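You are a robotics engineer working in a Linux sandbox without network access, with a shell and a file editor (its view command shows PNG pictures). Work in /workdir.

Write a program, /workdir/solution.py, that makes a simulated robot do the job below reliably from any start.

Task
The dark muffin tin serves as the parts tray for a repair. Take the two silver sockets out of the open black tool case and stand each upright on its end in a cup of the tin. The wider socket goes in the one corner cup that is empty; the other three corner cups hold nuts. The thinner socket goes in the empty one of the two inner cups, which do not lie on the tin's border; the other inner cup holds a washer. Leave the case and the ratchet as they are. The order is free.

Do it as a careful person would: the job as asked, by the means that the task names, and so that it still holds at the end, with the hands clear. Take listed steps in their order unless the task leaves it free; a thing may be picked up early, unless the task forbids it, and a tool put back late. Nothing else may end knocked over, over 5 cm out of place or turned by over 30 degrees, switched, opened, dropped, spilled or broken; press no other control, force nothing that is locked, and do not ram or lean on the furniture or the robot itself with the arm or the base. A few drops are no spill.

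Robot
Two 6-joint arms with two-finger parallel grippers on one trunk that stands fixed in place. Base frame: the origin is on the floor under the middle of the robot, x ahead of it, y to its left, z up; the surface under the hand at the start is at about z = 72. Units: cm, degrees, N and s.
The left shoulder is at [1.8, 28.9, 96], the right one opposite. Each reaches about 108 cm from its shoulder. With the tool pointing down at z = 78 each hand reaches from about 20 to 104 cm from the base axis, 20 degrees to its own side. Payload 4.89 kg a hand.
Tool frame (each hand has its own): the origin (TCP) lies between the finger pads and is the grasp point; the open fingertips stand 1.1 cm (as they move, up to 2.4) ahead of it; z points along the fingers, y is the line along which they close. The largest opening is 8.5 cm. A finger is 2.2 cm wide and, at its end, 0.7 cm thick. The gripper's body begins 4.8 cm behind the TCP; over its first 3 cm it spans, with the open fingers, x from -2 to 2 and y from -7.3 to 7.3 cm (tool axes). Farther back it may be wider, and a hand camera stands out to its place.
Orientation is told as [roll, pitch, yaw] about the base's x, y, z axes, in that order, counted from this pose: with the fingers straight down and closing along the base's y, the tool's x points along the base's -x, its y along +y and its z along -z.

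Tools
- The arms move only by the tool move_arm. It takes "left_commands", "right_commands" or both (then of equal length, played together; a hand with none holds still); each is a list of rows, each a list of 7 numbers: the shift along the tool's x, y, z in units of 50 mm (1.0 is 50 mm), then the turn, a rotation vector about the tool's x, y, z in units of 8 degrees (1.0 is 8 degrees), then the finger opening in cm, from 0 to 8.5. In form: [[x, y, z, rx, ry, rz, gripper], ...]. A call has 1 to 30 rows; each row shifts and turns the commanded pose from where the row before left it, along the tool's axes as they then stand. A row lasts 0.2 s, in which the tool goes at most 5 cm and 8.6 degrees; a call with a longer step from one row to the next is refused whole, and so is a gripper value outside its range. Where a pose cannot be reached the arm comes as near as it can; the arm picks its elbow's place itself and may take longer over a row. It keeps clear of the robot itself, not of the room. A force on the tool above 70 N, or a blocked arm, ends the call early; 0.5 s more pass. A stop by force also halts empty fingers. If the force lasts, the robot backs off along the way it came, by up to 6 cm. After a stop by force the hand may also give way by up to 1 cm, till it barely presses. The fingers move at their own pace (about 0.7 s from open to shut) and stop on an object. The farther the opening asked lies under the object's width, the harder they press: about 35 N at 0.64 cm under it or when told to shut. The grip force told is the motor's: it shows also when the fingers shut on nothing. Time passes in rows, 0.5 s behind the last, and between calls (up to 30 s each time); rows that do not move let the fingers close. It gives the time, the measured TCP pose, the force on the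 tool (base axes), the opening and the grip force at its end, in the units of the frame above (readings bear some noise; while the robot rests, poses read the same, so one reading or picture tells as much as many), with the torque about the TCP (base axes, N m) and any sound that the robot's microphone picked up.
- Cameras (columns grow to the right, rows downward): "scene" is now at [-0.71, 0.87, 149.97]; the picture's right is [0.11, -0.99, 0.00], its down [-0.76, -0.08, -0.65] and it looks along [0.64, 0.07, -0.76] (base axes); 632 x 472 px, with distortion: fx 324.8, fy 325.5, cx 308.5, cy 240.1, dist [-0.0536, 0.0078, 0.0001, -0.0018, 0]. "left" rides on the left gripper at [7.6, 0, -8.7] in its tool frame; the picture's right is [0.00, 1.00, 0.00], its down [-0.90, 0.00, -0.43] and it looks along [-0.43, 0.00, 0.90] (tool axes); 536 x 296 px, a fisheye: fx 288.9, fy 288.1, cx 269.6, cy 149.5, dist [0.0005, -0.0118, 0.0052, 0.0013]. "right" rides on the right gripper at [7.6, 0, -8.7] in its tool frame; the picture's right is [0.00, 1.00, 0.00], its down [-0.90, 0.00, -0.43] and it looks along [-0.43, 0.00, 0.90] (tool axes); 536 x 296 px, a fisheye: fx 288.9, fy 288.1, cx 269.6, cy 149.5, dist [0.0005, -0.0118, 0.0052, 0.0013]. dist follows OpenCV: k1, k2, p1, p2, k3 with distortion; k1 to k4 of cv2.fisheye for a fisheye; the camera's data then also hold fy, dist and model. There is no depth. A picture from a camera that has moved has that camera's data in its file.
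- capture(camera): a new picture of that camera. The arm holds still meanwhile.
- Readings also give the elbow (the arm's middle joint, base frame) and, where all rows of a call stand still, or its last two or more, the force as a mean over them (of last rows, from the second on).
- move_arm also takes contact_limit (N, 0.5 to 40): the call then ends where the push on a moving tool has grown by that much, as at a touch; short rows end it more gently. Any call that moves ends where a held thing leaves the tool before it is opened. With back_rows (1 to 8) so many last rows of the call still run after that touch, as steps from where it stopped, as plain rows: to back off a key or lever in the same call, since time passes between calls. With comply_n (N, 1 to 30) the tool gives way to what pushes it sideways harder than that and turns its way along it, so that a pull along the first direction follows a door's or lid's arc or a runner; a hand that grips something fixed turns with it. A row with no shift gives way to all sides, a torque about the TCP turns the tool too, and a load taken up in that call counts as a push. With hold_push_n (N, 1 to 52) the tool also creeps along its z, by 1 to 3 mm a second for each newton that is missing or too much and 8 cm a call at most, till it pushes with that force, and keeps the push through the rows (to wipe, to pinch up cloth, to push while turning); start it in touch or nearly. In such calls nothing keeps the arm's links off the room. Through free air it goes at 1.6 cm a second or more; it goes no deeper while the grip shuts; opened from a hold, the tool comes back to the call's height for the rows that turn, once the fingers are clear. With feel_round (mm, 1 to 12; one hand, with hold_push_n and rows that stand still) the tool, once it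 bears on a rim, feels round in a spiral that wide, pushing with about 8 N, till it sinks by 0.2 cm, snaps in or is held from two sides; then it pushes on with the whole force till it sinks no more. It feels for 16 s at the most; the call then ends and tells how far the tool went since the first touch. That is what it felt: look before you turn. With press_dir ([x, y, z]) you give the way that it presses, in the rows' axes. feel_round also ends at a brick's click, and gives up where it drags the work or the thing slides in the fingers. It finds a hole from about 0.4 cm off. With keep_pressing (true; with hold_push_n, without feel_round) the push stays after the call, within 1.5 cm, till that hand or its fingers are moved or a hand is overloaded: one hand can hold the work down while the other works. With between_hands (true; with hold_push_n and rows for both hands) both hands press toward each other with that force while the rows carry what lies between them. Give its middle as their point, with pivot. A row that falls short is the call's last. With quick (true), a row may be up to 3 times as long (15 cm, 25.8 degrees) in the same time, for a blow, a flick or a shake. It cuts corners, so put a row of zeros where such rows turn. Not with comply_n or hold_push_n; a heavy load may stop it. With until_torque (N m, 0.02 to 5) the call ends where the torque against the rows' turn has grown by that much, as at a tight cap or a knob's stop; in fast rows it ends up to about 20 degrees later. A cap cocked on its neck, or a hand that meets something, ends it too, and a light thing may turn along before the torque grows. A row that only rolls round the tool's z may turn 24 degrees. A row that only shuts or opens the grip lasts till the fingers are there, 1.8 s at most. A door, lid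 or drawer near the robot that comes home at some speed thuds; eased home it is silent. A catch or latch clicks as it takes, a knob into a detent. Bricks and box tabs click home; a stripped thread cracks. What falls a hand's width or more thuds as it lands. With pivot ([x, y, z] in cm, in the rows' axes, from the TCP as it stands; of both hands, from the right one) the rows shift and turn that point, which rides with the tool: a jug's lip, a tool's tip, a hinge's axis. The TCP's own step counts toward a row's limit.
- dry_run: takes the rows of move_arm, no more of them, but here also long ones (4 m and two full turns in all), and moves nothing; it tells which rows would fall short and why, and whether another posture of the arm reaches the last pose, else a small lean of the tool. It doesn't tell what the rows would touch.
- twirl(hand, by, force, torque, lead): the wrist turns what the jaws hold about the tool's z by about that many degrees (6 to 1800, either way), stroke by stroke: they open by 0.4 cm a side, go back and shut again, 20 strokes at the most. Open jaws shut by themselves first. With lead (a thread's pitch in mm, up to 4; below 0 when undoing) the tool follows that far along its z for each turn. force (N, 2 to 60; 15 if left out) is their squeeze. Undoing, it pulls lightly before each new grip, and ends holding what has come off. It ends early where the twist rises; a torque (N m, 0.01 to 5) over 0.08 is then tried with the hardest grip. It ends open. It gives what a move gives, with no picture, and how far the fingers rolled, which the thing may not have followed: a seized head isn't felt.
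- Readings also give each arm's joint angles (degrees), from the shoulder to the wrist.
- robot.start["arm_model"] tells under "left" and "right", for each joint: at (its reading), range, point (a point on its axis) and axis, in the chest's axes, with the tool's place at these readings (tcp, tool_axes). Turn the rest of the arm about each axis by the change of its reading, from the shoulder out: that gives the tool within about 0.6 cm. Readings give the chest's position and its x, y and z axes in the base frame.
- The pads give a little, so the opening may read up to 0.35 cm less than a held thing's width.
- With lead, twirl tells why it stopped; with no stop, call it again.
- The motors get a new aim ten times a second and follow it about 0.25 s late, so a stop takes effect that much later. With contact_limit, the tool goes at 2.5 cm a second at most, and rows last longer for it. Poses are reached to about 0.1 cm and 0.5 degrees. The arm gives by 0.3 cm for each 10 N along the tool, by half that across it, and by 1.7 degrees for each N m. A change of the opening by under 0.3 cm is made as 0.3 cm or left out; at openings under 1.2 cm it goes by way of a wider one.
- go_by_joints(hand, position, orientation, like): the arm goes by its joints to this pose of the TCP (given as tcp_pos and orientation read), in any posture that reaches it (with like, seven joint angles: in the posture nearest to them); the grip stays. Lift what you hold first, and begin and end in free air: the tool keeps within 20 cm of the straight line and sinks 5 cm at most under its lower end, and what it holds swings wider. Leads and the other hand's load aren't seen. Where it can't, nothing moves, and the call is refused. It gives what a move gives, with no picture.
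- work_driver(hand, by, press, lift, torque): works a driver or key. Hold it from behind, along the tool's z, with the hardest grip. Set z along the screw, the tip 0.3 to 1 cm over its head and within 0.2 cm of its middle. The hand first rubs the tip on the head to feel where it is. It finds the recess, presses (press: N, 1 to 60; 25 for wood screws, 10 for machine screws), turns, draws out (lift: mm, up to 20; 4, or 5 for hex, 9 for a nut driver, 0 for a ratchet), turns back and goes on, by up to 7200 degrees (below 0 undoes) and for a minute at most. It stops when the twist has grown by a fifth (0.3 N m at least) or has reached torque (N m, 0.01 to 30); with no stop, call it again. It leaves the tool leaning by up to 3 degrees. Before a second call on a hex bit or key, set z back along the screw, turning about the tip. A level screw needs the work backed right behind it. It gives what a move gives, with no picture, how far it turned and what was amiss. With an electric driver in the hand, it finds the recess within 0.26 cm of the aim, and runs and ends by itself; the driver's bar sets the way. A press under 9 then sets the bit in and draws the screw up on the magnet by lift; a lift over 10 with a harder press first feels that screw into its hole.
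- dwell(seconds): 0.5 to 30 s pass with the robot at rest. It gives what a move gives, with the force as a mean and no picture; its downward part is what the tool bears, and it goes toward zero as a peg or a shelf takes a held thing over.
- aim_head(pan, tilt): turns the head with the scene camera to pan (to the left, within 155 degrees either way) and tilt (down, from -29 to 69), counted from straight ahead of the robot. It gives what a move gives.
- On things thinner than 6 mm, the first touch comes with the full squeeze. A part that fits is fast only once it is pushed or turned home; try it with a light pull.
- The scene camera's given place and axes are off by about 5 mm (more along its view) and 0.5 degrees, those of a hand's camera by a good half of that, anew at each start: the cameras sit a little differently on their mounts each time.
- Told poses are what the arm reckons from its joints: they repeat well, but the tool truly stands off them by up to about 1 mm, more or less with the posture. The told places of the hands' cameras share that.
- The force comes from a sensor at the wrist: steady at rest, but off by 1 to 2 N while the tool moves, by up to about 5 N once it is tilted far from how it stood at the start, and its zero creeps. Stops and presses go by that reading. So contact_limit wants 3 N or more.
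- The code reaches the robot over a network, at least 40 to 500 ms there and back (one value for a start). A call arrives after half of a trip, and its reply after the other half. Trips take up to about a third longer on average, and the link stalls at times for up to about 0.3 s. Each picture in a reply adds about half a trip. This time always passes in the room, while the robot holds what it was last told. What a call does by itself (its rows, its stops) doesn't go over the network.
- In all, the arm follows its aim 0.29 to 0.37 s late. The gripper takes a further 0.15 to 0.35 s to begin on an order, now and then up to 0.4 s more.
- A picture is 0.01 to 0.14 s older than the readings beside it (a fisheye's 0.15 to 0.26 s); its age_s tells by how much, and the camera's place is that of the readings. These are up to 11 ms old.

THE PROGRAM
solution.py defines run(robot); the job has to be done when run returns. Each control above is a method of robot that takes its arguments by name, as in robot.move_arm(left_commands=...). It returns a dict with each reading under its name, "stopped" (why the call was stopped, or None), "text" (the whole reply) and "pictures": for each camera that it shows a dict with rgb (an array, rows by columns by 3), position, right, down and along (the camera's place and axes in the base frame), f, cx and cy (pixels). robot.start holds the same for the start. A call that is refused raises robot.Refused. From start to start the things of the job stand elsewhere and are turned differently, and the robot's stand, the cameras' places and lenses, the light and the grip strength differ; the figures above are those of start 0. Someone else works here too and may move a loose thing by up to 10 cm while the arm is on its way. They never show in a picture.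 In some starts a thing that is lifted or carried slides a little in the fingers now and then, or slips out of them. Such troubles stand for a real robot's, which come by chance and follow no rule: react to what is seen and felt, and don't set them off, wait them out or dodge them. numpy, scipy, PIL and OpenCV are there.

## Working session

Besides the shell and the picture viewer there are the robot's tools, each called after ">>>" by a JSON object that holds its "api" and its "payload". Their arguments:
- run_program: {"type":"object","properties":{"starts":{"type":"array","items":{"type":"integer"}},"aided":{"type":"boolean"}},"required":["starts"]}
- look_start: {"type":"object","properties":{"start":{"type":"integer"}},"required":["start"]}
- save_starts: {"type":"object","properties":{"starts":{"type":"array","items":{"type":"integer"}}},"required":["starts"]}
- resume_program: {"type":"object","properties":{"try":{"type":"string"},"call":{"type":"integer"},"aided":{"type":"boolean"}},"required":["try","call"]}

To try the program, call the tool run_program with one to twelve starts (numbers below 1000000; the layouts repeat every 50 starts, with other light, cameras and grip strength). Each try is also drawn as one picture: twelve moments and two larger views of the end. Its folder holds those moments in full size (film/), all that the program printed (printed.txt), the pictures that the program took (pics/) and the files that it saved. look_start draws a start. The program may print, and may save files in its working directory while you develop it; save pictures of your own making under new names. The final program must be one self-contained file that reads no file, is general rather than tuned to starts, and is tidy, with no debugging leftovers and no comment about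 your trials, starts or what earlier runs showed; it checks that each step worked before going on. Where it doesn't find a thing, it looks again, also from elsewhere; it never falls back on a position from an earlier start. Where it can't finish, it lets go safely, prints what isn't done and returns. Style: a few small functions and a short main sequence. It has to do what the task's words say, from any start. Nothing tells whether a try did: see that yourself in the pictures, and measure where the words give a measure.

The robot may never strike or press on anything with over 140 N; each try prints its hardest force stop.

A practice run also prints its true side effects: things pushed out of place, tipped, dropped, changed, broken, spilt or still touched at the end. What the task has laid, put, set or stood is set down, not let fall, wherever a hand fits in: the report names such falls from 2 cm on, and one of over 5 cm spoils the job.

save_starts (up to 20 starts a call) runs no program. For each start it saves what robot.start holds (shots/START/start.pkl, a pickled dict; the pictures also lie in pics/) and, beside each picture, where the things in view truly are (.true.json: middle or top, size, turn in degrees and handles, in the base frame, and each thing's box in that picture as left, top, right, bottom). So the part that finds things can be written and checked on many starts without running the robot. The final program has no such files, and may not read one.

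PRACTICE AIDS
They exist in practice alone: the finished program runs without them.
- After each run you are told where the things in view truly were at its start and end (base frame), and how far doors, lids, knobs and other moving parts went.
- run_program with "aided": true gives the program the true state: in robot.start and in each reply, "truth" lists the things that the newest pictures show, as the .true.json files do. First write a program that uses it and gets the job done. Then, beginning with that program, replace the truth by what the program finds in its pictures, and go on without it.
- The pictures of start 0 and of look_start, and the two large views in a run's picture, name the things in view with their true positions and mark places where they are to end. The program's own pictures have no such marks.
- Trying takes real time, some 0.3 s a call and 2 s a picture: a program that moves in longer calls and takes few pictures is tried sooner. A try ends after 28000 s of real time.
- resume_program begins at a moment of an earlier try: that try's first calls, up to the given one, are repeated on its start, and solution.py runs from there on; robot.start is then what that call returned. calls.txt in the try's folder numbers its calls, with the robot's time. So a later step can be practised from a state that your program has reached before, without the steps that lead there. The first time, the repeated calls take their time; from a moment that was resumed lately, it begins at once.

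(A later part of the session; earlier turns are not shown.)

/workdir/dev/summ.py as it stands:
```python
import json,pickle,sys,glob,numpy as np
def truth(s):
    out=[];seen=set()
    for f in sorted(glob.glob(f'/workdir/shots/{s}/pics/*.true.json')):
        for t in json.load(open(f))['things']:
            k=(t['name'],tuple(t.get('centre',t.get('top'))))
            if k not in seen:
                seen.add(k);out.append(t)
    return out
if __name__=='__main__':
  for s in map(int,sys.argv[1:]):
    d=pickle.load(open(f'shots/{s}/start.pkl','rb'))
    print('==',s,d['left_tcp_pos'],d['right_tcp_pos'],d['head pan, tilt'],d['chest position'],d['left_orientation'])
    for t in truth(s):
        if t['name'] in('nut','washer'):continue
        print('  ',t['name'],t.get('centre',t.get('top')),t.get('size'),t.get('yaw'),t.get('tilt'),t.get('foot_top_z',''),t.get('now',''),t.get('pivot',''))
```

View /workdir/dev/m0.png

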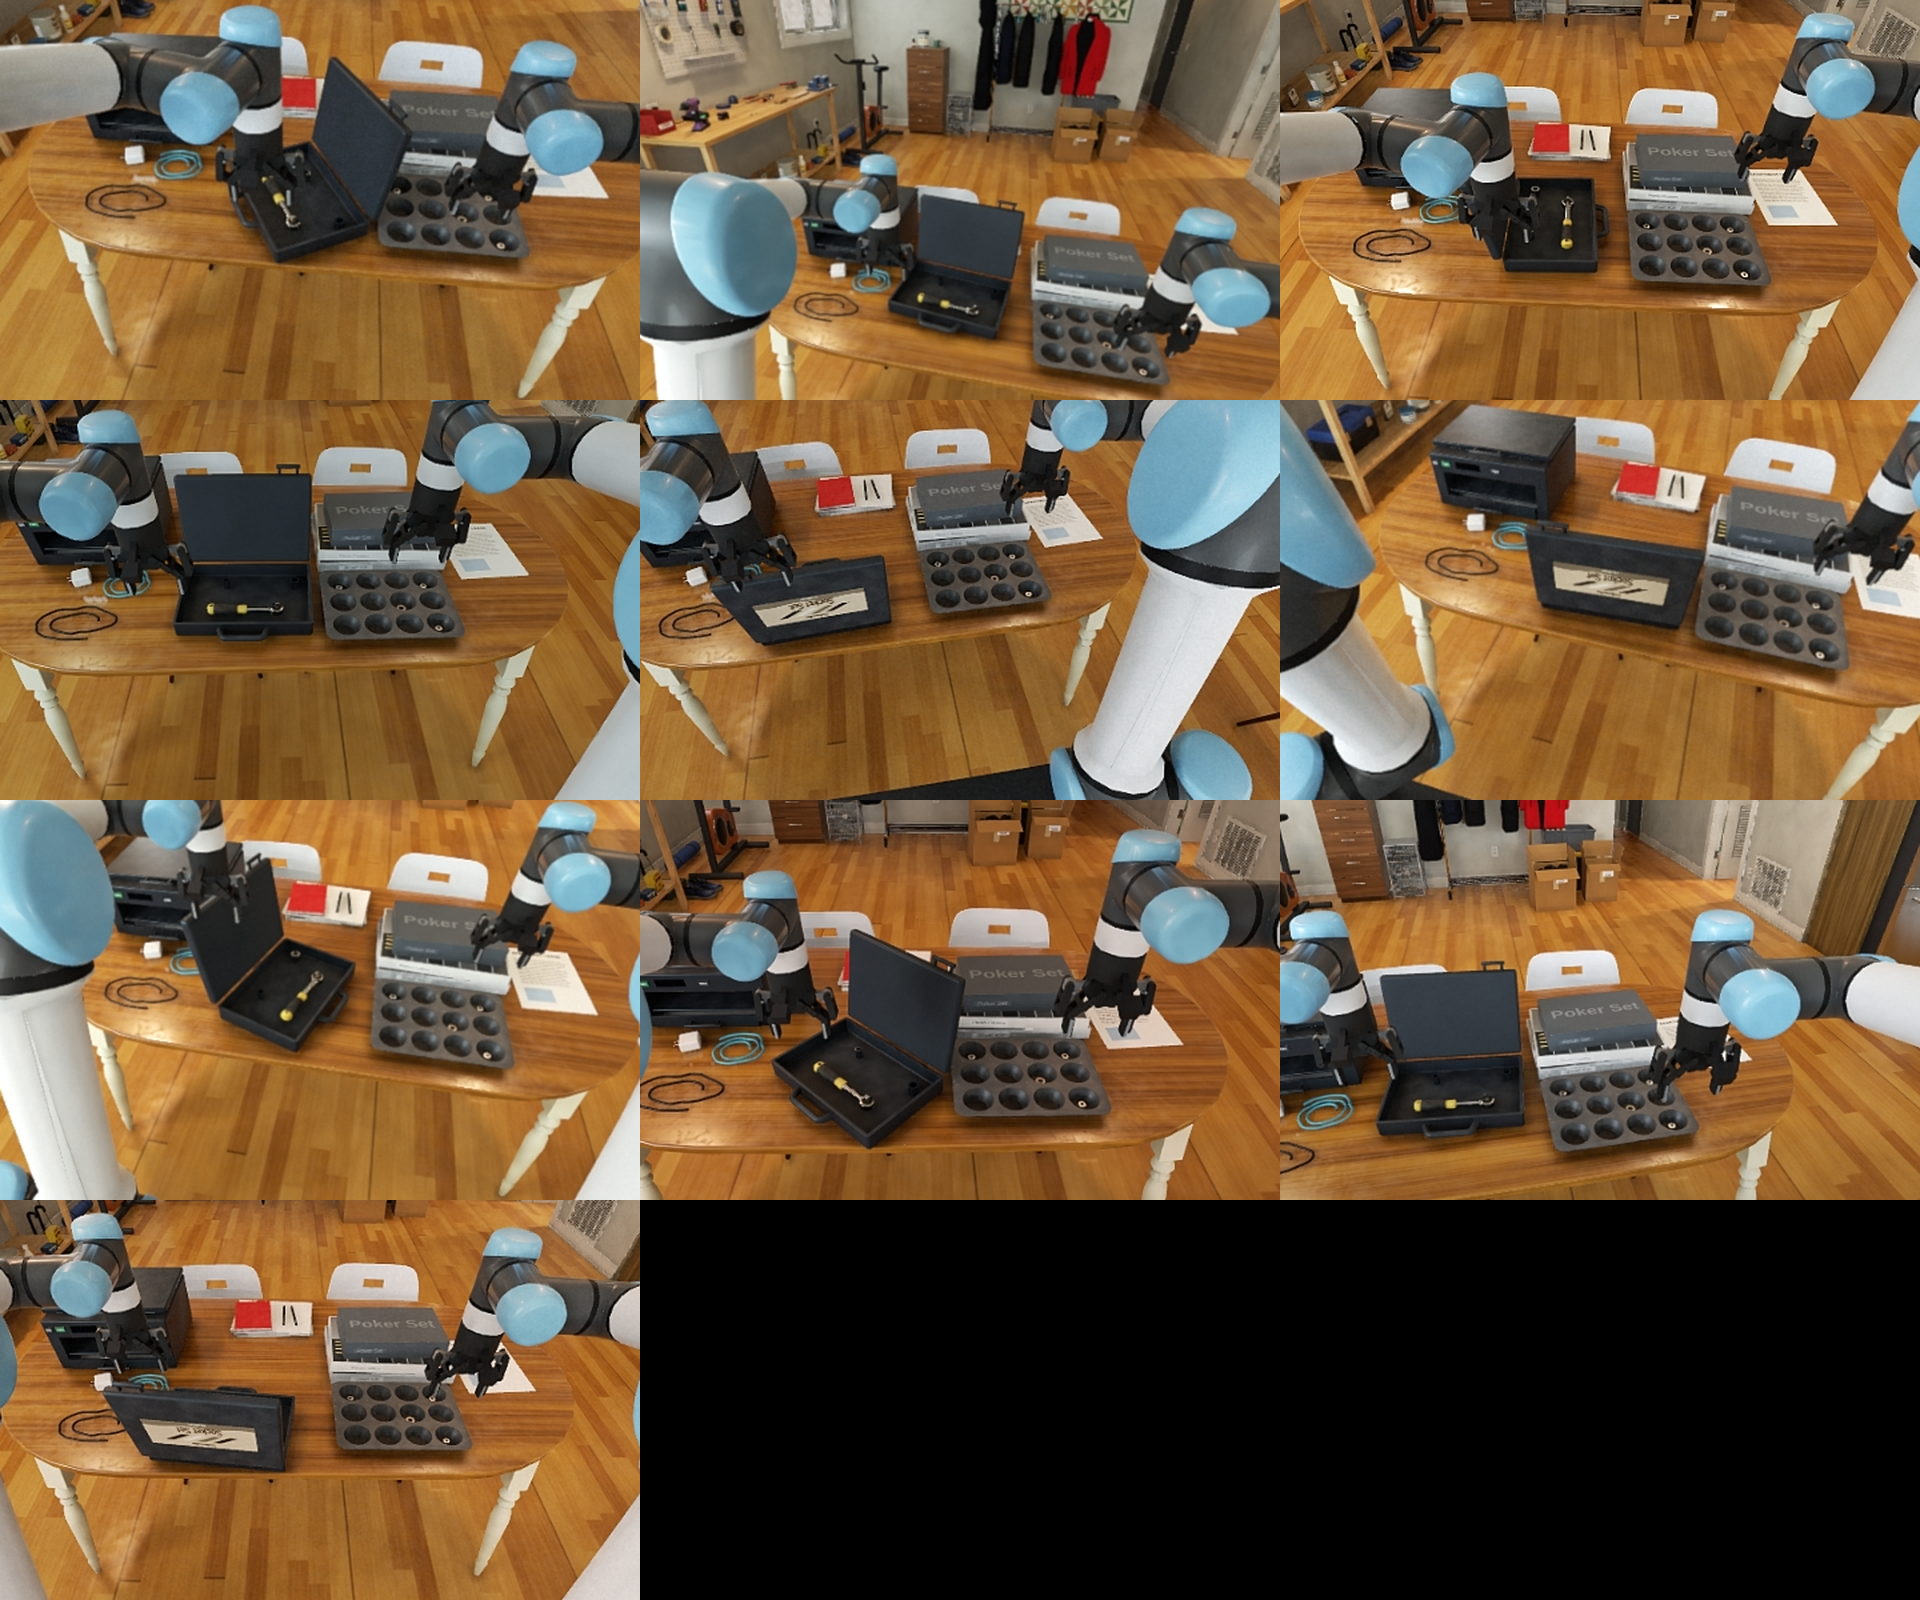

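View /workdir/dev/m10.png

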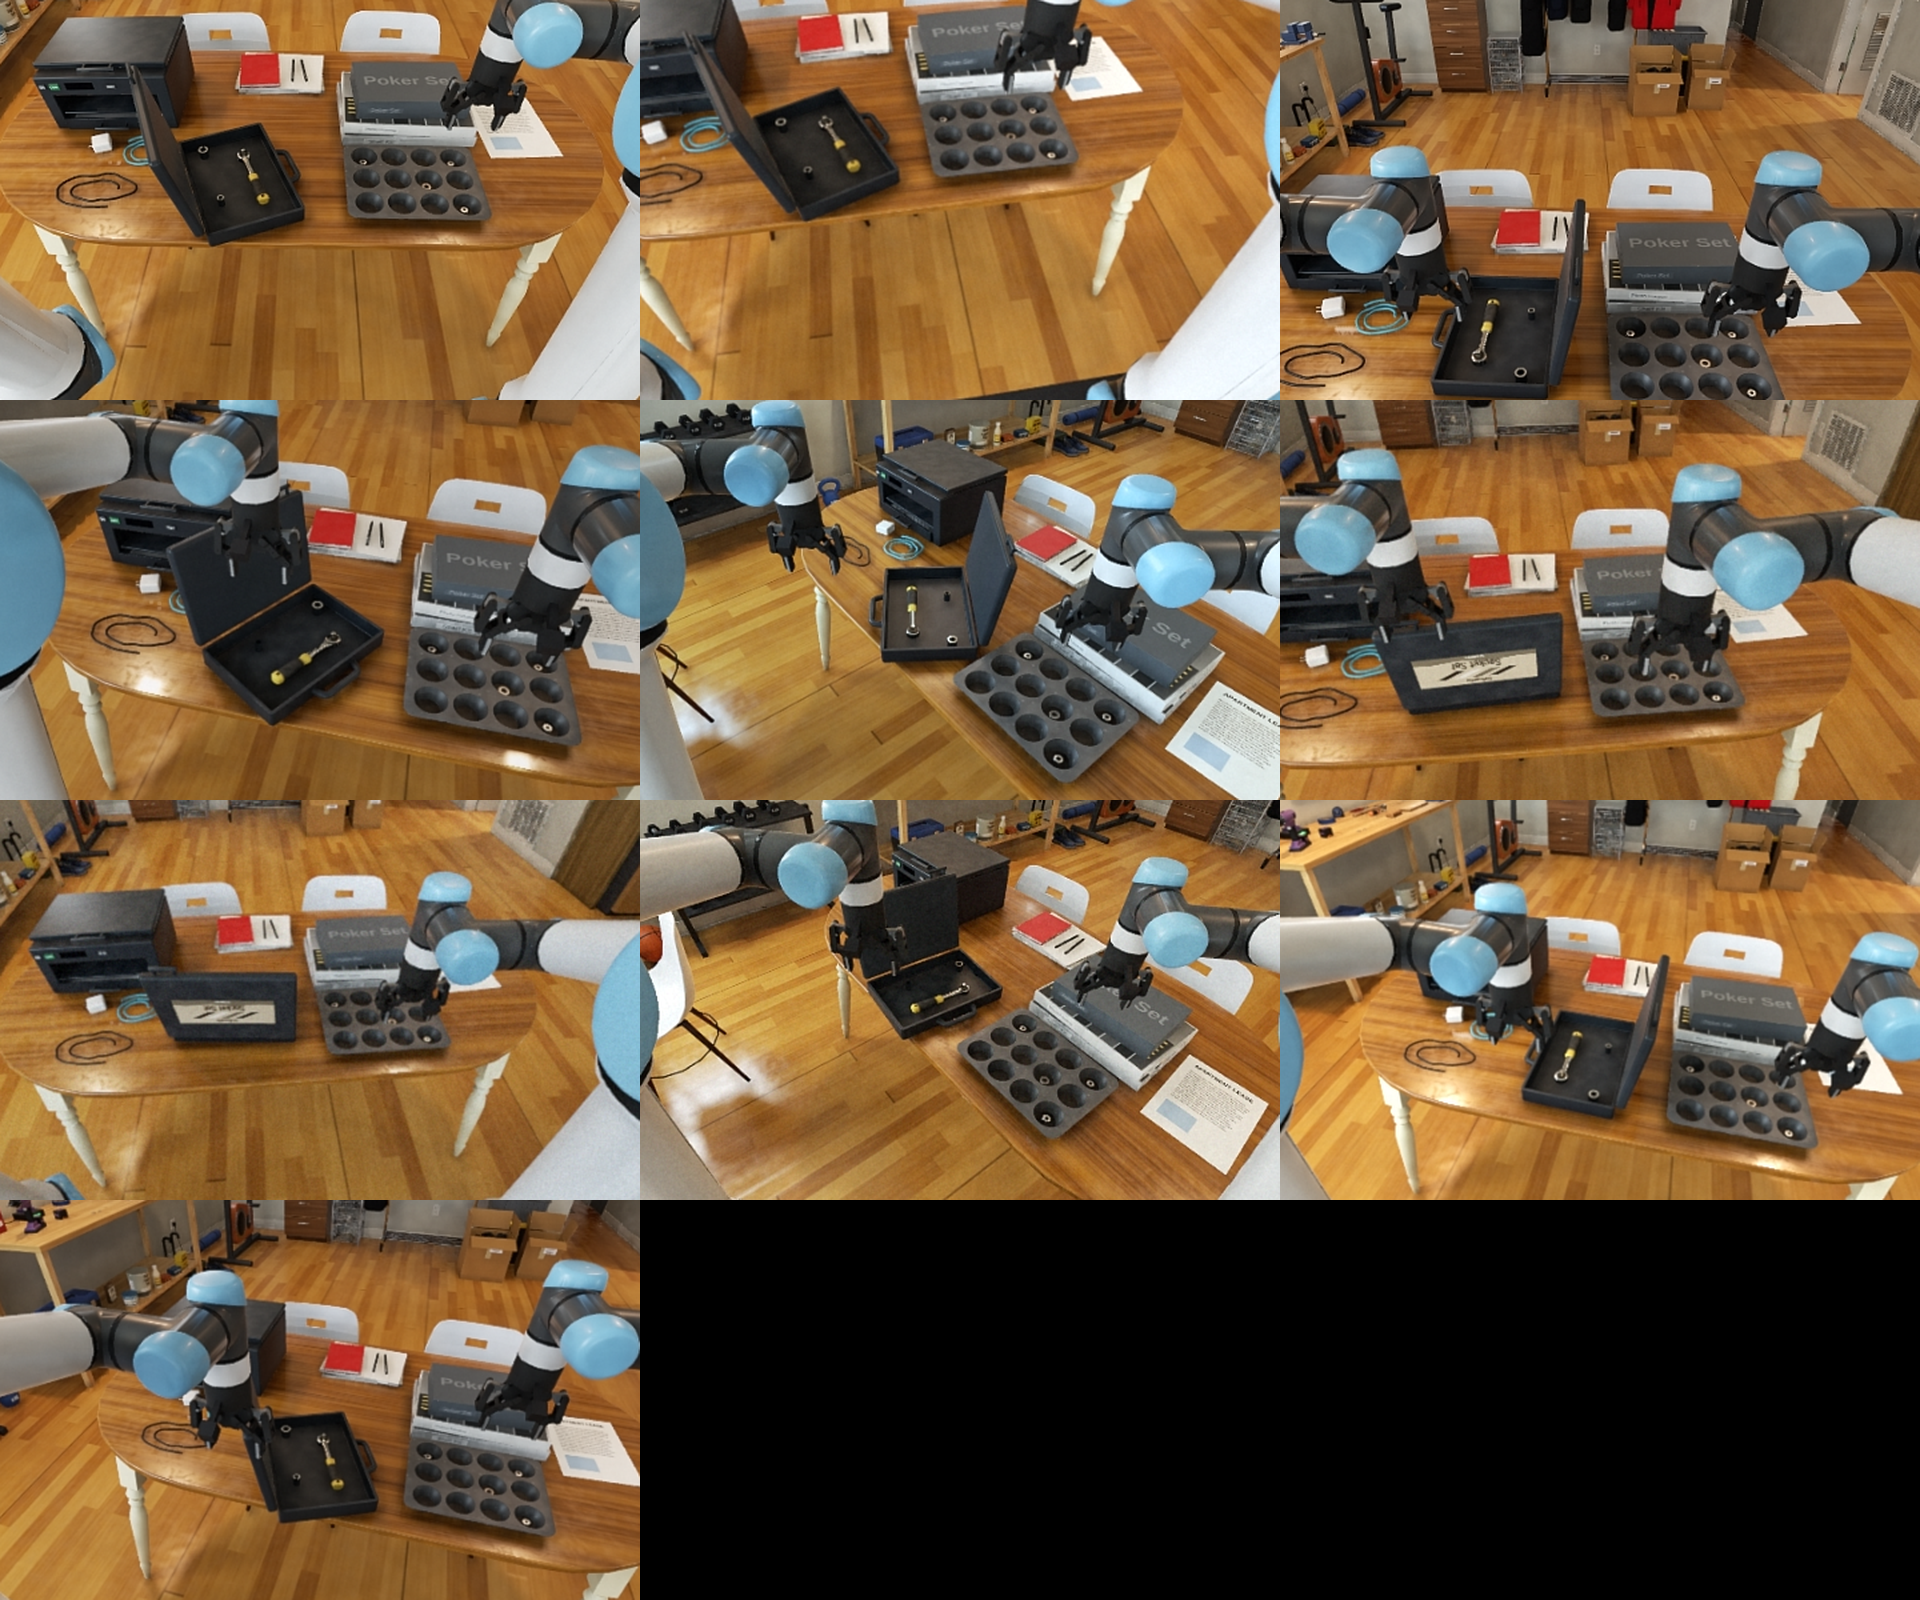

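>>> {"api": "save_starts", "payload": {"starts": [20,21,22,23,24,25,26,27,28,29,30,31,32,33,34,35,36,37,38,39]}}

```text
shots/20: start.pkl, pics/000_scene.true.json, pics/000_right.true.json, pics/000_left.true.json
shots/21: start.pkl, pics/000_scene.true.json, pics/000_right.true.json, pics/000_left.true.json
shots/22: start.pkl, pics/000_scene.true.json, pics/000_right.true.json, pics/000_left.true.json
shots/23: start.pkl, pics/000_scene.true.json, pics/000_right.true.json, pics/000_left.true.json
shots/24: start.pkl, pics/000_scene.true.json, pics/000_right.true.json, pics/000_left.true.json
shots/25: start.pkl, pics/000_scene.true.json, pics/000_right.true.json, pics/000_left.true.json
shots/26: start.pkl, pics/000_scene.true.json, pics/000_right.true.json, pics/000_left.true.json
shots/27: start.pkl, pics/000_scene.true.json, pics/000_right.true.json, pics/000_left.true.json
shots/28: start.pkl, pics/000_scene.true.json, pics/000_right.true.json, pics/000_left.true.json
shots/29: start.pkl, pics/000_scene.true.json, pics/000_right.true.json, pics/000_left.true.json
shots/30: start.pkl, pics/000_scene.true.json, pics/000_right.true.json, pics/000_left.true.json
shots/31: start.pkl, pics/000_scene.true.json, pics/000_right.true.json, pics/000_left.true.json
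shots/32: start.pkl, pics/000_scene.true.json, pics/000_right.true.json, pics/000_left.true.json
shots/33: start.pkl, pics/000_scene.true.json, pics/000_right.true.json, pics/000_left.true.json
shots/34: start.pkl, pics/000_scene.true.json, pics/000_right.true.json, pics/000_left.true.json
shots/35: start.pkl, pics/000_scene.true.json, pics/000_right.true.json, pics/000_left.true.json
shots/36: start.pkl, pics/000_scene.true.json, pics/000_right.true.json, pics/000_left.true.json
shots/37: start.pkl, pics/000_scene.true.json, pics/000_right.true.json, pics/000_left.true.json
shots/38: start.pkl, pics/000_scene.true.json, pics/000_right.true.json, pics/000_left.true.json
shots/39: start.pkl, pics/000_scene.true.json, pics/000_right.true.json, pics/000_left.true.json
```

```bash
cd /workdir && cat > dev/summ2.py <<'E'
import sys;sys.path.insert(0,'dev')
from summ import *
for s in range(40):
    d=pickle.load(open(f'shots/{s}/start.pkl','rb'))
    T=truth(s)
    c=[t for t in T if t['name']=='tool case'][0]
    m=[t for t in T if t['name']=='muffin tin' and 'centre' in t][0]
    def loc(o,p):
        a=np.radians(o['yaw']);R=np.array([[np.cos(a),-np.sin(a)],[np.sin(a),np.cos(a)]])
        return np.round(R.T@(np.array(p[:2])-o['centre'][:2]),1).tolist()
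    print(s,'L',d['left_tcp_pos'],'R',d['right_tcp_pos'],'case',c['centre'][:2],c['yaw'],'tin',m['centre'],m['yaw'],[ (t['centre'][:2],loc(c,t['centre'])) for t in T if t['name']=='socket'],[loc(m,t['top']) for t in T if 'top' in t and t['name']=='muffin tin'])
    p=d['pictures']
    print('      ',[(k,p[k]['rgb'].shape,p[k]['f'],p[k]['model']) for k in p], np.round(p['left']['position']-d['left_tcp_pos'],1),p['left']['along'])
E
python3 dev/summ2.py
python3 -c "
from PIL import Image
W=Image.new('RGB',(4*480,5*330))
for i in range(20):
    im=Image.open(f'shots/{20+i}/pics/000_scene.png').crop((90,50,570,380))
    W.paste(im,(i%4*480,i//4*330))
W.save(f'dev/m20.png')
"
```

```text
0 L [54.71, 12.27, 99.01] R [60.45, -27.05, 94.56] case [80.9, 11.2] -151.0 tin [80.0, -29.0, 73.6] -90.0 [([73.4, -2.2], [13.1, 8.1]), ([90.0, 7.0], [-5.9, 8.1])] [[-12.0, -8.3], [-4.0, 0.0]]
       [('scene', (472, 632, 3), 324.8, 'radial'), ('right', (296, 536, 3), 288.9, 'fisheye'), ('left', (296, 536, 3), 288.9, 'fisheye')] [-7.6 -0.   8.7] [ 4.300e-01 -1.000e-04 -9.029e-01]
1 L [69.29, 28.45, 96.46] R [56.49, -29.78, 97.31] case [87.3, 14.8] -98.0 tin [80.0, -29.0, 73.6] -90.0 [([93.5, 0.7], [13.1, 8.1]), ([96.2, 19.5], [-5.9, 8.2])] [[-12.0, -8.3], [-4.0, 0.0]]
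       [('scene', (472, 632, 3), 270.5, 'radial'), ('right', (296, 536, 3), 288.9, 'fisheye'), ('left', (296, 536, 3), 288.9, 'fisheye')] [-7.6 -0.   8.7] [ 4.297e-01 -4.000e-04 -9.030e-01]
2 L [53.7, 16.11, 96.79] R [68.62, -36.33, 102.28] case [82.9, 7.5] 3.0 tin [75.0, -29.0, 73.6] -90.0 [([95.6, 16.2], [13.1, 8.0]), ([76.6, 15.3], [-5.9, 8.1])] [[-12.0, -8.3], [-4.0, 0.0]]
       [('scene', (472, 632, 3), 294.0, 'radial'), ('right', (296, 536, 3), 288.9, 'fisheye'), ('left', (296, 536, 3), 288.9, 'fisheye')] [-7.6 -0.   8.7] [ 0.4296 -0.0013 -0.903 ]
3 L [59.02, 22.35, 99.17] R [61.71, -26.34, 103.14] case [81.4, 8.7] -91.0 tin [80.0, -29.0, 73.6] -90.0 [([89.2, -4.6], [13.2, 8.0]), ([89.6, 14.4], [-5.8, 8.1])] [[-12.0, -8.3], [-4.0, 0.0]]
       [('scene', (472, 632, 3), 312.1, 'radial'), ('right', (296, 536, 3), 288.9, 'fisheye'), ('left', (296, 536, 3), 288.9, 'fisheye')] [-7.6 -0.   8.7] [ 4.296e-01  6.000e-04 -9.030e-01]
4 L [51.56, 22.02, 102.43] R [67.7, -35.38, 100.87] case [75.5, 17.7] 94.0 tin [75.0, -29.0, 73.6] -90.0 [([66.6, 30.3], [13.2, 8.0]), ([67.8, 11.3], [-5.8, 8.1])] [[-12.0, -8.3], [-4.0, 0.0]]
       [('scene', (472, 632, 3), 273.0, 'radial'), ('right', (296, 536, 3), 288.9, 'fisheye'), ('left', (296, 536, 3), 288.9, 'fisheye')] [-7.6 -0.   8.7] [ 4.300e-01  5.000e-04 -9.029e-01]
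5 L [39.36, 61.91, 97.37] R [68.3, -28.78, 99.26] case [83.2, 15.2] 94.0 tin [80.0, -24.0, 73.6] -90.0 [([75.5, 8.8], [-5.8, 8.1])] [[-12.0, -8.3], [-4.0, 0.0]]
       [('scene', (472, 632, 3), 315.5, 'radial'), ('right', (296, 536, 3), 288.9, 'fisheye'), ('left', (296, 536, 3), 288.9, 'fisheye')] [-7.6 -0.   8.7] [ 4.301e-01  3.000e-04 -9.028e-01]
6 L [70.8, 31.05, 101.6] R [72.44, -29.91, 97.79] case [78.8, 14.5] -20.0 tin [75.0, -24.0, 73.6] -90.0 [([93.8, 17.7], [13.0, 8.1]), ([76.0, 24.1], [-5.9, 8.1])] [[-12.0, -8.3], [-4.0, 0.0]]
       [('scene', (472, 632, 3), 297.9, 'radial'), ('right', (296, 536, 3), 288.9, 'fisheye'), ('left', (296, 536, 3), 288.9, 'fisheye')] [-7.6  0.   8.7] [ 0.4297 -0.0017 -0.903 ]
7 L [70.64, 23.53, 95.55] R [59.03, -27.89, 104.86] case [79.1, 17.7] -133.0 tin [80.0, -24.0, 73.6] -90.0 [([76.2, 2.6], [13.0, 8.2]), ([89.1, 16.5], [-5.9, 8.1])] [[-12.0, -8.3], [-4.0, 0.0]]
       [('scene', (472, 632, 3), 346.2, 'radial'), ('right', (296, 536, 3), 288.9, 'fisheye'), ('left', (296, 536, 3), 288.9, 'fisheye')] [-7.6 -0.   8.7] [ 4.307e-01 -5.000e-04 -9.025e-01]
8 L [70.6, 22.87, 99.37] R [52.49, -32.47, 102.07] case [90.4, 10.7] -95.0 tin [80.0, -29.0, 73.6] -90.0 [([97.4, -3.1], [13.1, 8.2]), ([99.0, 15.9], [-5.9, 8.1])] [[-12.0, -8.3], [-4.0, 0.0]]
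       [('scene', (472, 632, 3), 336.9, 'radial'), ('right', (296, 536, 3), 288.9, 'fisheye'), ('left', (296, 536, 3), 288.9, 'fisheye')] [-7.6 -0.   8.7] [ 4.308e-01 -7.000e-04 -9.025e-01]
9 L [70.31, 32.43, 97.16] R [61.64, -33.09, 98.53] case [77.3, 17.4] 84.0 tin [80.0, -29.0, 73.6] -90.0 [([70.7, 31.2], [13.0, 8.0]), ([68.6, 12.4], [-5.9, 8.1])] [[-12.0, -8.3], [-4.0, 0.0]]
       [('scene', (472, 632, 3), 299.9, 'radial'), ('right', (296, 536, 3), 288.9, 'fisheye'), ('left', (296, 536, 3), 288.9, 'fisheye')] [-7.6 -0.   8.7] [ 4.304e-01  7.000e-04 -9.027e-01]
10 L [39.24, 61.86, 102.85] R [66.71, -34.22, 98.77] case [75.9, 14.2] 22.0 tin [75.0, -29.0, 73.6] -90.0 [([85.1, 26.6], [13.2, 8.1]), ([67.4, 19.6], [-5.9, 8.2])] [[-12.0, -8.3], [-4.0, 0.0]]
       [('scene', (472, 632, 3), 308.6, 'radial'), ('right', (296, 536, 3), 288.9, 'fisheye'), ('left', (296, 536, 3), 288.9, 'fisheye')] [-7.6  0.   8.7] [ 4.297e-01  5.000e-04 -9.030e-01]
11 L [38.74, 61.42, 101.09] R [59.01, -27.26, 103.86] case [81.8, 11.5] 21.0 tin [80.0, -29.0, 73.6] -90.0 [([91.0, 23.8], [13.0, 8.2]), ([73.3, 16.9], [-6.0, 8.1])] [[-12.0, -8.3], [-4.0, 0.0]]
       [('scene', (472, 632, 3), 329.8, 'radial'), ('right', (296, 536, 3), 288.9, 'fisheye'), ('left', (296, 536, 3), 288.9, 'fisheye')] [-7.6 -0.   8.7] [ 0.4286 -0.0014 -0.9035]
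12 L [59.38, 25.44, 96.47] R [55.12, -26.78, 98.23] case [77.6, 19.9] 179.0 tin [70.0, -24.0, 73.6] -90.0 [([64.3, 12.1], [13.2, 8.0]), ([83.3, 11.7], [-5.8, 8.1])] [[-12.0, -8.3], [-4.0, 0.0]]
       [('scene', (472, 632, 3), 349.1, 'radial'), ('right', (296, 536, 3), 288.9, 'fisheye'), ('left', (296, 536, 3), 288.9, 'fisheye')] [-7.6 -0.   8.7] [ 0.4312 -0.0019 -0.9022]
13 L [60.94, 22.98, 101.57] R [52.55, -19.49, 100.86] case [69.3, 17.0] -34.0 tin [70.0, -24.0, 73.6] -90.0 [([84.7, 16.5], [13.0, 8.2]), ([68.9, 27.1], [-6.0, 8.1])] [[-12.0, -8.3], [-4.0, 0.0]]
       [('scene', (472, 632, 3), 346.6, 'radial'), ('right', (296, 536, 3), 288.9, 'fisheye'), ('left', (296, 536, 3), 288.9, 'fisheye')] [-7.6  0.   8.7] [ 4.301e-01  7.000e-04 -9.028e-01]
14 L [67.55, 33.33, 101.07] R [57.43, -21.34, 96.37] case [88.1, 15.0] -171.0 tin [60.8, -17.0, 73.6] -135.0 [([76.5, 4.9], [13.0, 8.2]), ([95.3, 8.0], [-6.0, 8.0])] [[-12.0, -8.3], [-4.0, -0.1]]
       [('scene', (472, 632, 3), 316.5, 'radial'), ('right', (296, 536, 3), 288.9, 'fisheye'), ('left', (296, 536, 3), 288.9, 'fisheye')] [-7.6 -0.   8.7] [ 0.4298 -0.     -0.9029]
15 L [64.47, 20.62, 102.34] R [51.82, -21.39, 103.08] case [88.7, 13.5] 94.0 tin [80.0, -29.0, 73.6] -90.0 [] [[-12.0, -8.3], [-4.0, 0.0]]
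       [('scene', (472, 632, 3), 348.8, 'radial'), ('right', (296, 536, 3), 288.9, 'fisheye'), ('left', (296, 536, 3), 288.9, 'fisheye')] [-7.6  0.   8.7] [ 0.43   -0.0021 -0.9028]
16 L [42.56, 57.89, 95.2] R [54.74, -30.79, 94.69] case [85.2, 7.5] 85.0 tin [75.0, -34.0, 73.6] -90.0 [] [[-12.0, -8.3], [-4.0, 0.0]]
       [('scene', (472, 632, 3), 275.9, 'radial'), ('right', (296, 536, 3), 288.9, 'fisheye'), ('left', (296, 536, 3), 288.9, 'fisheye')] [-7.6 -0.   8.7] [ 4.334e-01  7.000e-04 -9.012e-01]
17 L [57.71, 21.71, 103.95] R [63.78, -27.45, 95.63] case [85.0, 11.6] -51.0 tin [60.8, -17.0, 73.6] -135.0 [([99.5, 6.5], [13.1, 8.1]), ([87.6, 21.3], [-5.9, 8.1])] [[-12.0, -8.3], [-4.0, -0.1]]
       [('scene', (472, 632, 3), 276.7, 'radial'), ('right', (296, 536, 3), 288.9, 'fisheye'), ('left', (296, 536, 3), 288.9, 'fisheye')] [-7.6 -0.   8.7] [ 4.292e-01  5.000e-04 -9.032e-01]
18 L [54.74, 26.18, 99.07] R [58.91, -29.85, 96.46] case [79.3, 19.7] 178.0 tin [75.0, -24.0, 73.6] -90.0 [([66.0, 11.9], [13.0, 8.3]), ([84.9, 11.4], [-5.9, 8.1])] [[-12.0, -8.3], [-4.0, 0.0]]
       [('scene', (472, 632, 3), 298.1, 'radial'), ('right', (296, 536, 3), 288.9, 'fisheye'), ('left', (296, 536, 3), 288.9, 'fisheye')] [-7.6  0.   8.7] [ 4.302e-01 -4.000e-04 -9.027e-01]
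19 L [49.27, 26.66, 101.36] R [67.09, -21.41, 102.36] case [77.7, 15.2] 24.0 tin [80.0, -24.0, 73.6] -90.0 [([86.2, 28.1], [13.0, 8.3]), ([68.9, 20.2], [-6.0, 8.1])] [[-12.0, -8.3], [-4.0, 0.0]]
       [('scene', (472, 632, 3), 311.3, 'radial'), ('right', (296, 536, 3), 288.9, 'fisheye'), ('left', (296, 536, 3), 288.9, 'fisheye')] [-7.6 -0.   8.7] [ 4.279e-01 -1.000e-04 -9.039e-01]
20 L [72.25, 24.65, 95.35] R [57.66, -24.53, 99.57] case [77.3, 18.8] -102.0 tin [70.0, -24.0, 73.6] -90.0 [([82.5, 4.3], [13.1, 8.1]), ([86.5, 22.9], [-5.9, 8.1])] [[-12.0, -8.3], [-4.0, 0.0]]
       [('scene', (472, 632, 3), 309.5, 'radial'), ('right', (296, 536, 3), 288.9, 'fisheye'), ('left', (296, 536, 3), 288.9, 'fisheye')] [-7.6 -0.   8.7] [ 4.294e-01 -4.000e-04 -9.031e-01]
21 L [54.8, 11.73, 101.73] R [57.46, -30.51, 94.17] case [80.5, 12.5] -163.0 tin [75.0, -29.0, 73.6] -90.0 [([70.3, 0.9], [13.1, 8.1]), ([88.5, 6.5], [-5.9, 8.1])] [[-12.0, -8.3], [-4.0, 0.0]]
       [('scene', (472, 632, 3), 301.0, 'radial'), ('right', (296, 536, 3), 288.9, 'fisheye'), ('left', (296, 536, 3), 288.9, 'fisheye')] [-7.6  0.   8.7] [ 0.4307 -0.0046 -0.9025]
22 L [53.41, 17.03, 102.39] R [55.79, -24.09, 102.0] case [71.6, 14.6] -105.0 tin [70.0, -29.0, 73.6] -90.0 [([76.2, -0.1], [13.0, 8.2]), ([81.0, 18.3], [-6.0, 8.1])] [[-12.0, -8.3], [-4.0, 0.0]]
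       [('scene', (472, 632, 3), 339.7, 'radial'), ('right', (296, 536, 3), 288.9, 'fisheye'), ('left', (296, 536, 3), 288.9, 'fisheye')] [-7.6 -0.   8.7] [ 4.316e-01 -9.000e-04 -9.021e-01]
23 L [70.06, 32.82, 101.75] R [61.58, -33.57, 97.81] case [81.7, 12.5] 53.0 tin [80.0, -29.0, 73.6] -90.0 [([83.2, 27.8], [13.1, 8.0]), ([71.7, 12.7], [-5.9, 8.1])] [[-12.0, -8.3], [-4.0, 0.0]]
       [('scene', (472, 632, 3), 302.7, 'radial'), ('right', (296, 536, 3), 288.9, 'fisheye'), ('left', (296, 536, 3), 288.9, 'fisheye')] [-7.6 -0.   8.7] [ 4.318e-01 -4.000e-04 -9.019e-01]
24 L [64.22, 30.14, 104.71] R [71.76, -23.39, 96.87] case [71.9, 17.3] -163.0 tin [101.8, -9.9, 73.6] -45.0 [([61.8, 5.6], [13.1, 8.2]), ([80.0, 11.3], [-6.0, 8.1])] [[-4.0, 0.0]]
       [('scene', (472, 632, 3), 295.0, 'radial'), ('right', (296, 536, 3), 288.9, 'fisheye'), ('left', (296, 536, 3), 288.9, 'fisheye')] [-7.6 -0.   8.7] [ 4.295e-01 -9.000e-04 -9.031e-01]
25 L [63.04, 21.63, 104.69] R [64.49, -27.22, 100.26] case [78.2, 12.0] 13.0 tin [70.0, -29.0, 73.6] -90.0 [([89.0, 23.0], [13.0, 8.3]), ([70.6, 18.5], [-5.9, 8.0])] [[-12.0, -8.3], [-4.0, 0.0]]
       [('scene', (472, 632, 3), 286.7, 'radial'), ('right', (296, 536, 3), 288.9, 'fisheye'), ('left', (296, 536, 3), 288.9, 'fisheye')] [-7.6 -0.   8.7] [ 0.4295 -0.     -0.9031]
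26 L [62.65, 15.74, 94.22] R [68.19, -39.79, 94.76] case [77.3, 10.0] 172.0 tin [75.0, -34.0, 73.6] -90.0 [([63.2, 3.8], [13.1, 8.1]), ([82.0, 1.1], [-5.9, 8.2])] [[-12.0, -8.3], [-4.0, 0.0]]
       [('scene', (472, 632, 3), 318.8, 'radial'), ('right', (296, 536, 3), 288.9, 'fisheye'), ('left', (296, 536, 3), 288.9, 'fisheye')] [-7.6 -0.   8.7] [ 0.4307 -0.001  -0.9026]
27 L [52.82, 18.77, 100.51] R [61.57, -22.16, 94.55] case [80.2, 22.3] -173.0 tin [75.0, -24.0, 73.6] -90.0 [([68.2, 12.6], [13.1, 8.2]), ([87.1, 14.9], [-5.9, 8.2])] [[-12.0, -8.3], [-4.0, 0.0]]
       [('scene', (472, 632, 3), 359.7, 'radial'), ('right', (296, 536, 3), 288.9, 'fisheye'), ('left', (296, 536, 3), 288.9, 'fisheye')] [-7.6 -0.   8.7] [ 0.4302 -0.0013 -0.9028]
28 L [64.1, 23.44, 96.39] R [55.7, -36.42, 98.43] case [87.5, 3.7] -12.0 tin [80.0, -34.0, 73.6] -90.0 [([101.9, 9.0], [13.0, 8.2]), ([83.4, 12.9], [-5.9, 8.1])] [[-12.0, -8.3], [-4.0, 0.0]]
       [('scene', (472, 632, 3), 342.4, 'radial'), ('right', (296, 536, 3), 288.9, 'fisheye'), ('left', (296, 536, 3), 288.9, 'fisheye')] [-7.6 -0.   8.7] [ 0.4299 -0.0011 -0.9029]
29 L [61.1, 12.71, 102.7] R [54.75, -33.1, 99.23] case [85.1, 11.9] -172.0 tin [80.0, -29.0, 73.6] -90.0 [([73.2, 2.1], [13.1, 8.0]), ([92.1, 4.6], [-5.9, 8.2])] [[-12.0, -8.3], [-4.0, 0.0]]
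       [('scene', (472, 632, 3), 295.8, 'radial'), ('right', (296, 536, 3), 288.9, 'fisheye'), ('left', (296, 536, 3), 288.9, 'fisheye')] [-7.6 -0.   8.7] [ 4.295e-01  9.000e-04 -9.031e-01]
30 L [39.43, 58.03, 100.3] R [58.17, -28.62, 100.66] case [78.8, 7.6] 104.0 tin [75.0, -34.0, 73.6] -90.0 [([67.6, 18.3], [13.1, 8.3])] [[-12.0, -8.3], [-4.0, 0.0]]
       [('scene', (472, 632, 3), 294.0, 'radial'), ('right', (296, 536, 3), 288.9, 'fisheye'), ('left', (296, 536, 3), 288.9, 'fisheye')] [-7.6 -0.   8.7] [ 0.4305 -0.0015 -0.9026]
31 L [41.33, 60.07, 96.19] R [58.51, -29.46, 104.62] case [79.1, 10.7] 78.0 tin [75.0, -29.0, 73.6] -90.0 [([74.0, 25.3], [13.2, 8.0]), ([69.9, 6.7], [-5.8, 8.2])] [[-12.0, -8.3], [-4.0, 0.0]]
       [('scene', (472, 632, 3), 346.4, 'radial'), ('right', (296, 536, 3), 288.9, 'fisheye'), ('left', (296, 536, 3), 288.9, 'fisheye')] [-7.6 -0.   8.7] [ 0.4302 -0.     -0.9028]
32 L [54.98, 11.06, 103.62] R [68.48, -41.15, 94.38] case [75.1, 13.5] -179.0 tin [80.0, -29.0, 73.6] -90.0 [([62.1, 5.2], [13.1, 8.1]), ([81.1, 5.5], [-5.9, 8.1])] [[-12.0, -8.3], [-4.0, 0.0]]
       [('scene', (472, 632, 3), 288.4, 'radial'), ('right', (296, 536, 3), 288.9, 'fisheye'), ('left', (296, 536, 3), 288.9, 'fisheye')] [-7.6 -0.   8.7] [ 4.283e-01  8.000e-04 -9.036e-01]
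33 L [67.96, 21.04, 97.53] R [58.19, -28.71, 99.19] case [77.1, 14.3] -81.0 tin [75.0, -29.0, 73.6] -90.0 [([87.2, 2.7], [13.0, 8.2]), ([84.2, 21.5], [-6.0, 8.1])] [[-12.0, -8.3], [-4.0, 0.0]]
       [('scene', (472, 632, 3), 338.6, 'radial'), ('right', (296, 536, 3), 288.9, 'fisheye'), ('left', (296, 536, 3), 288.9, 'fisheye')] [-7.6 -0.   8.7] [ 0.4307  0.0012 -0.9025]
34 L [54.64, 12.44, 104.42] R [64.4, -33.71, 97.45] case [79.0, 9.7] -93.0 tin [75.0, -34.0, 73.6] -90.0 [([86.4, -3.8], [13.1, 8.1]), ([87.4, 15.2], [-5.9, 8.1])] [[-12.0, -8.3], [-4.0, 0.0]]
       [('scene', (472, 632, 3), 284.2, 'radial'), ('right', (296, 536, 3), 288.9, 'fisheye'), ('left', (296, 536, 3), 288.9, 'fisheye')] [-7.6 -0.   8.7] [ 0.4314 -0.0018 -0.9022]
35 L [54.54, 12.84, 103.86] R [54.45, -34.71, 94.18] case [75.0, 8.8] -90.0 tin [70.0, -29.0, 73.6] -90.0 [([83.2, -4.3], [13.1, 8.2]), ([83.1, 14.7], [-5.9, 8.1])] [[-12.0, -8.3], [-4.0, 0.0]]
       [('scene', (472, 632, 3), 285.3, 'radial'), ('right', (296, 536, 3), 288.9, 'fisheye'), ('left', (296, 536, 3), 288.9, 'fisheye')] [-7.6 -0.   8.7] [ 4.294e-01  1.000e-04 -9.031e-01]
36 L [52.27, 20.25, 97.96] R [69.91, -35.84, 104.56] case [74.4, 11.4] 0.0 tin [80.0, -24.0, 73.6] -90.0 [([87.5, 19.4], [13.1, 8.0]), ([68.5, 19.5], [-5.9, 8.1])] [[-12.0, -8.3], [-4.0, 0.0]]
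       [('scene', (472, 632, 3), 274.6, 'radial'), ('right', (296, 536, 3), 288.9, 'fisheye'), ('left', (296, 536, 3), 288.9, 'fisheye')] [-7.6 -0.1  8.7] [ 0.4281  0.001  -0.9038]
37 L [64.41, 25.62, 96.27] R [59.28, -22.8, 98.17] case [76.8, 18.6] 103.0 tin [70.0, -24.0, 73.6] -90.0 [([66.0, 29.5], [13.1, 8.1]), ([70.2, 11.0], [-5.9, 8.1])] [[-12.0, -8.3], [-4.0, 0.0]]
       [('scene', (472, 632, 3), 310.7, 'radial'), ('right', (296, 536, 3), 288.9, 'fisheye'), ('left', (296, 536, 3), 288.9, 'fisheye')] [-7.6 -0.   8.7] [ 4.305e-01  2.000e-04 -9.026e-01]
38 L [55.95, 26.13, 101.4] R [63.5, -20.57, 101.66] case [83.1, 26.2] -171.0 tin [85.0, -19.0, 73.6] -90.0 [([71.4, 16.2], [13.1, 8.0]), ([90.1, 19.0], [-5.8, 8.2])] [[-12.0, -8.3], [-4.0, 0.0]]
       [('scene', (472, 632, 3), 314.5, 'radial'), ('right', (296, 536, 3), 288.9, 'fisheye'), ('left', (296, 536, 3), 288.9, 'fisheye')] [-7.6 -0.   8.7] [ 4.291e-01  8.000e-04 -9.032e-01]
39 L [53.79, 15.74, 99.17] R [52.75, -28.51, 98.31] case [82.3, 5.0] -81.0 tin [75.0, -34.0, 73.6] -90.0 [([92.3, -6.8], [13.2, 8.0]), ([89.5, 12.0], [-5.8, 8.2])] [[-12.0, -8.3], [-4.0, 0.0]]
       [('scene', (472, 632, 3), 311.0, 'radial'), ('right', (296, 536, 3), 288.9, 'fisheye'), ('left', (296, 536, 3), 288.9, 'fisheye')] [-7.6 -0.1  8.7] [ 0.4322  0.0015 -0.9017]
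```

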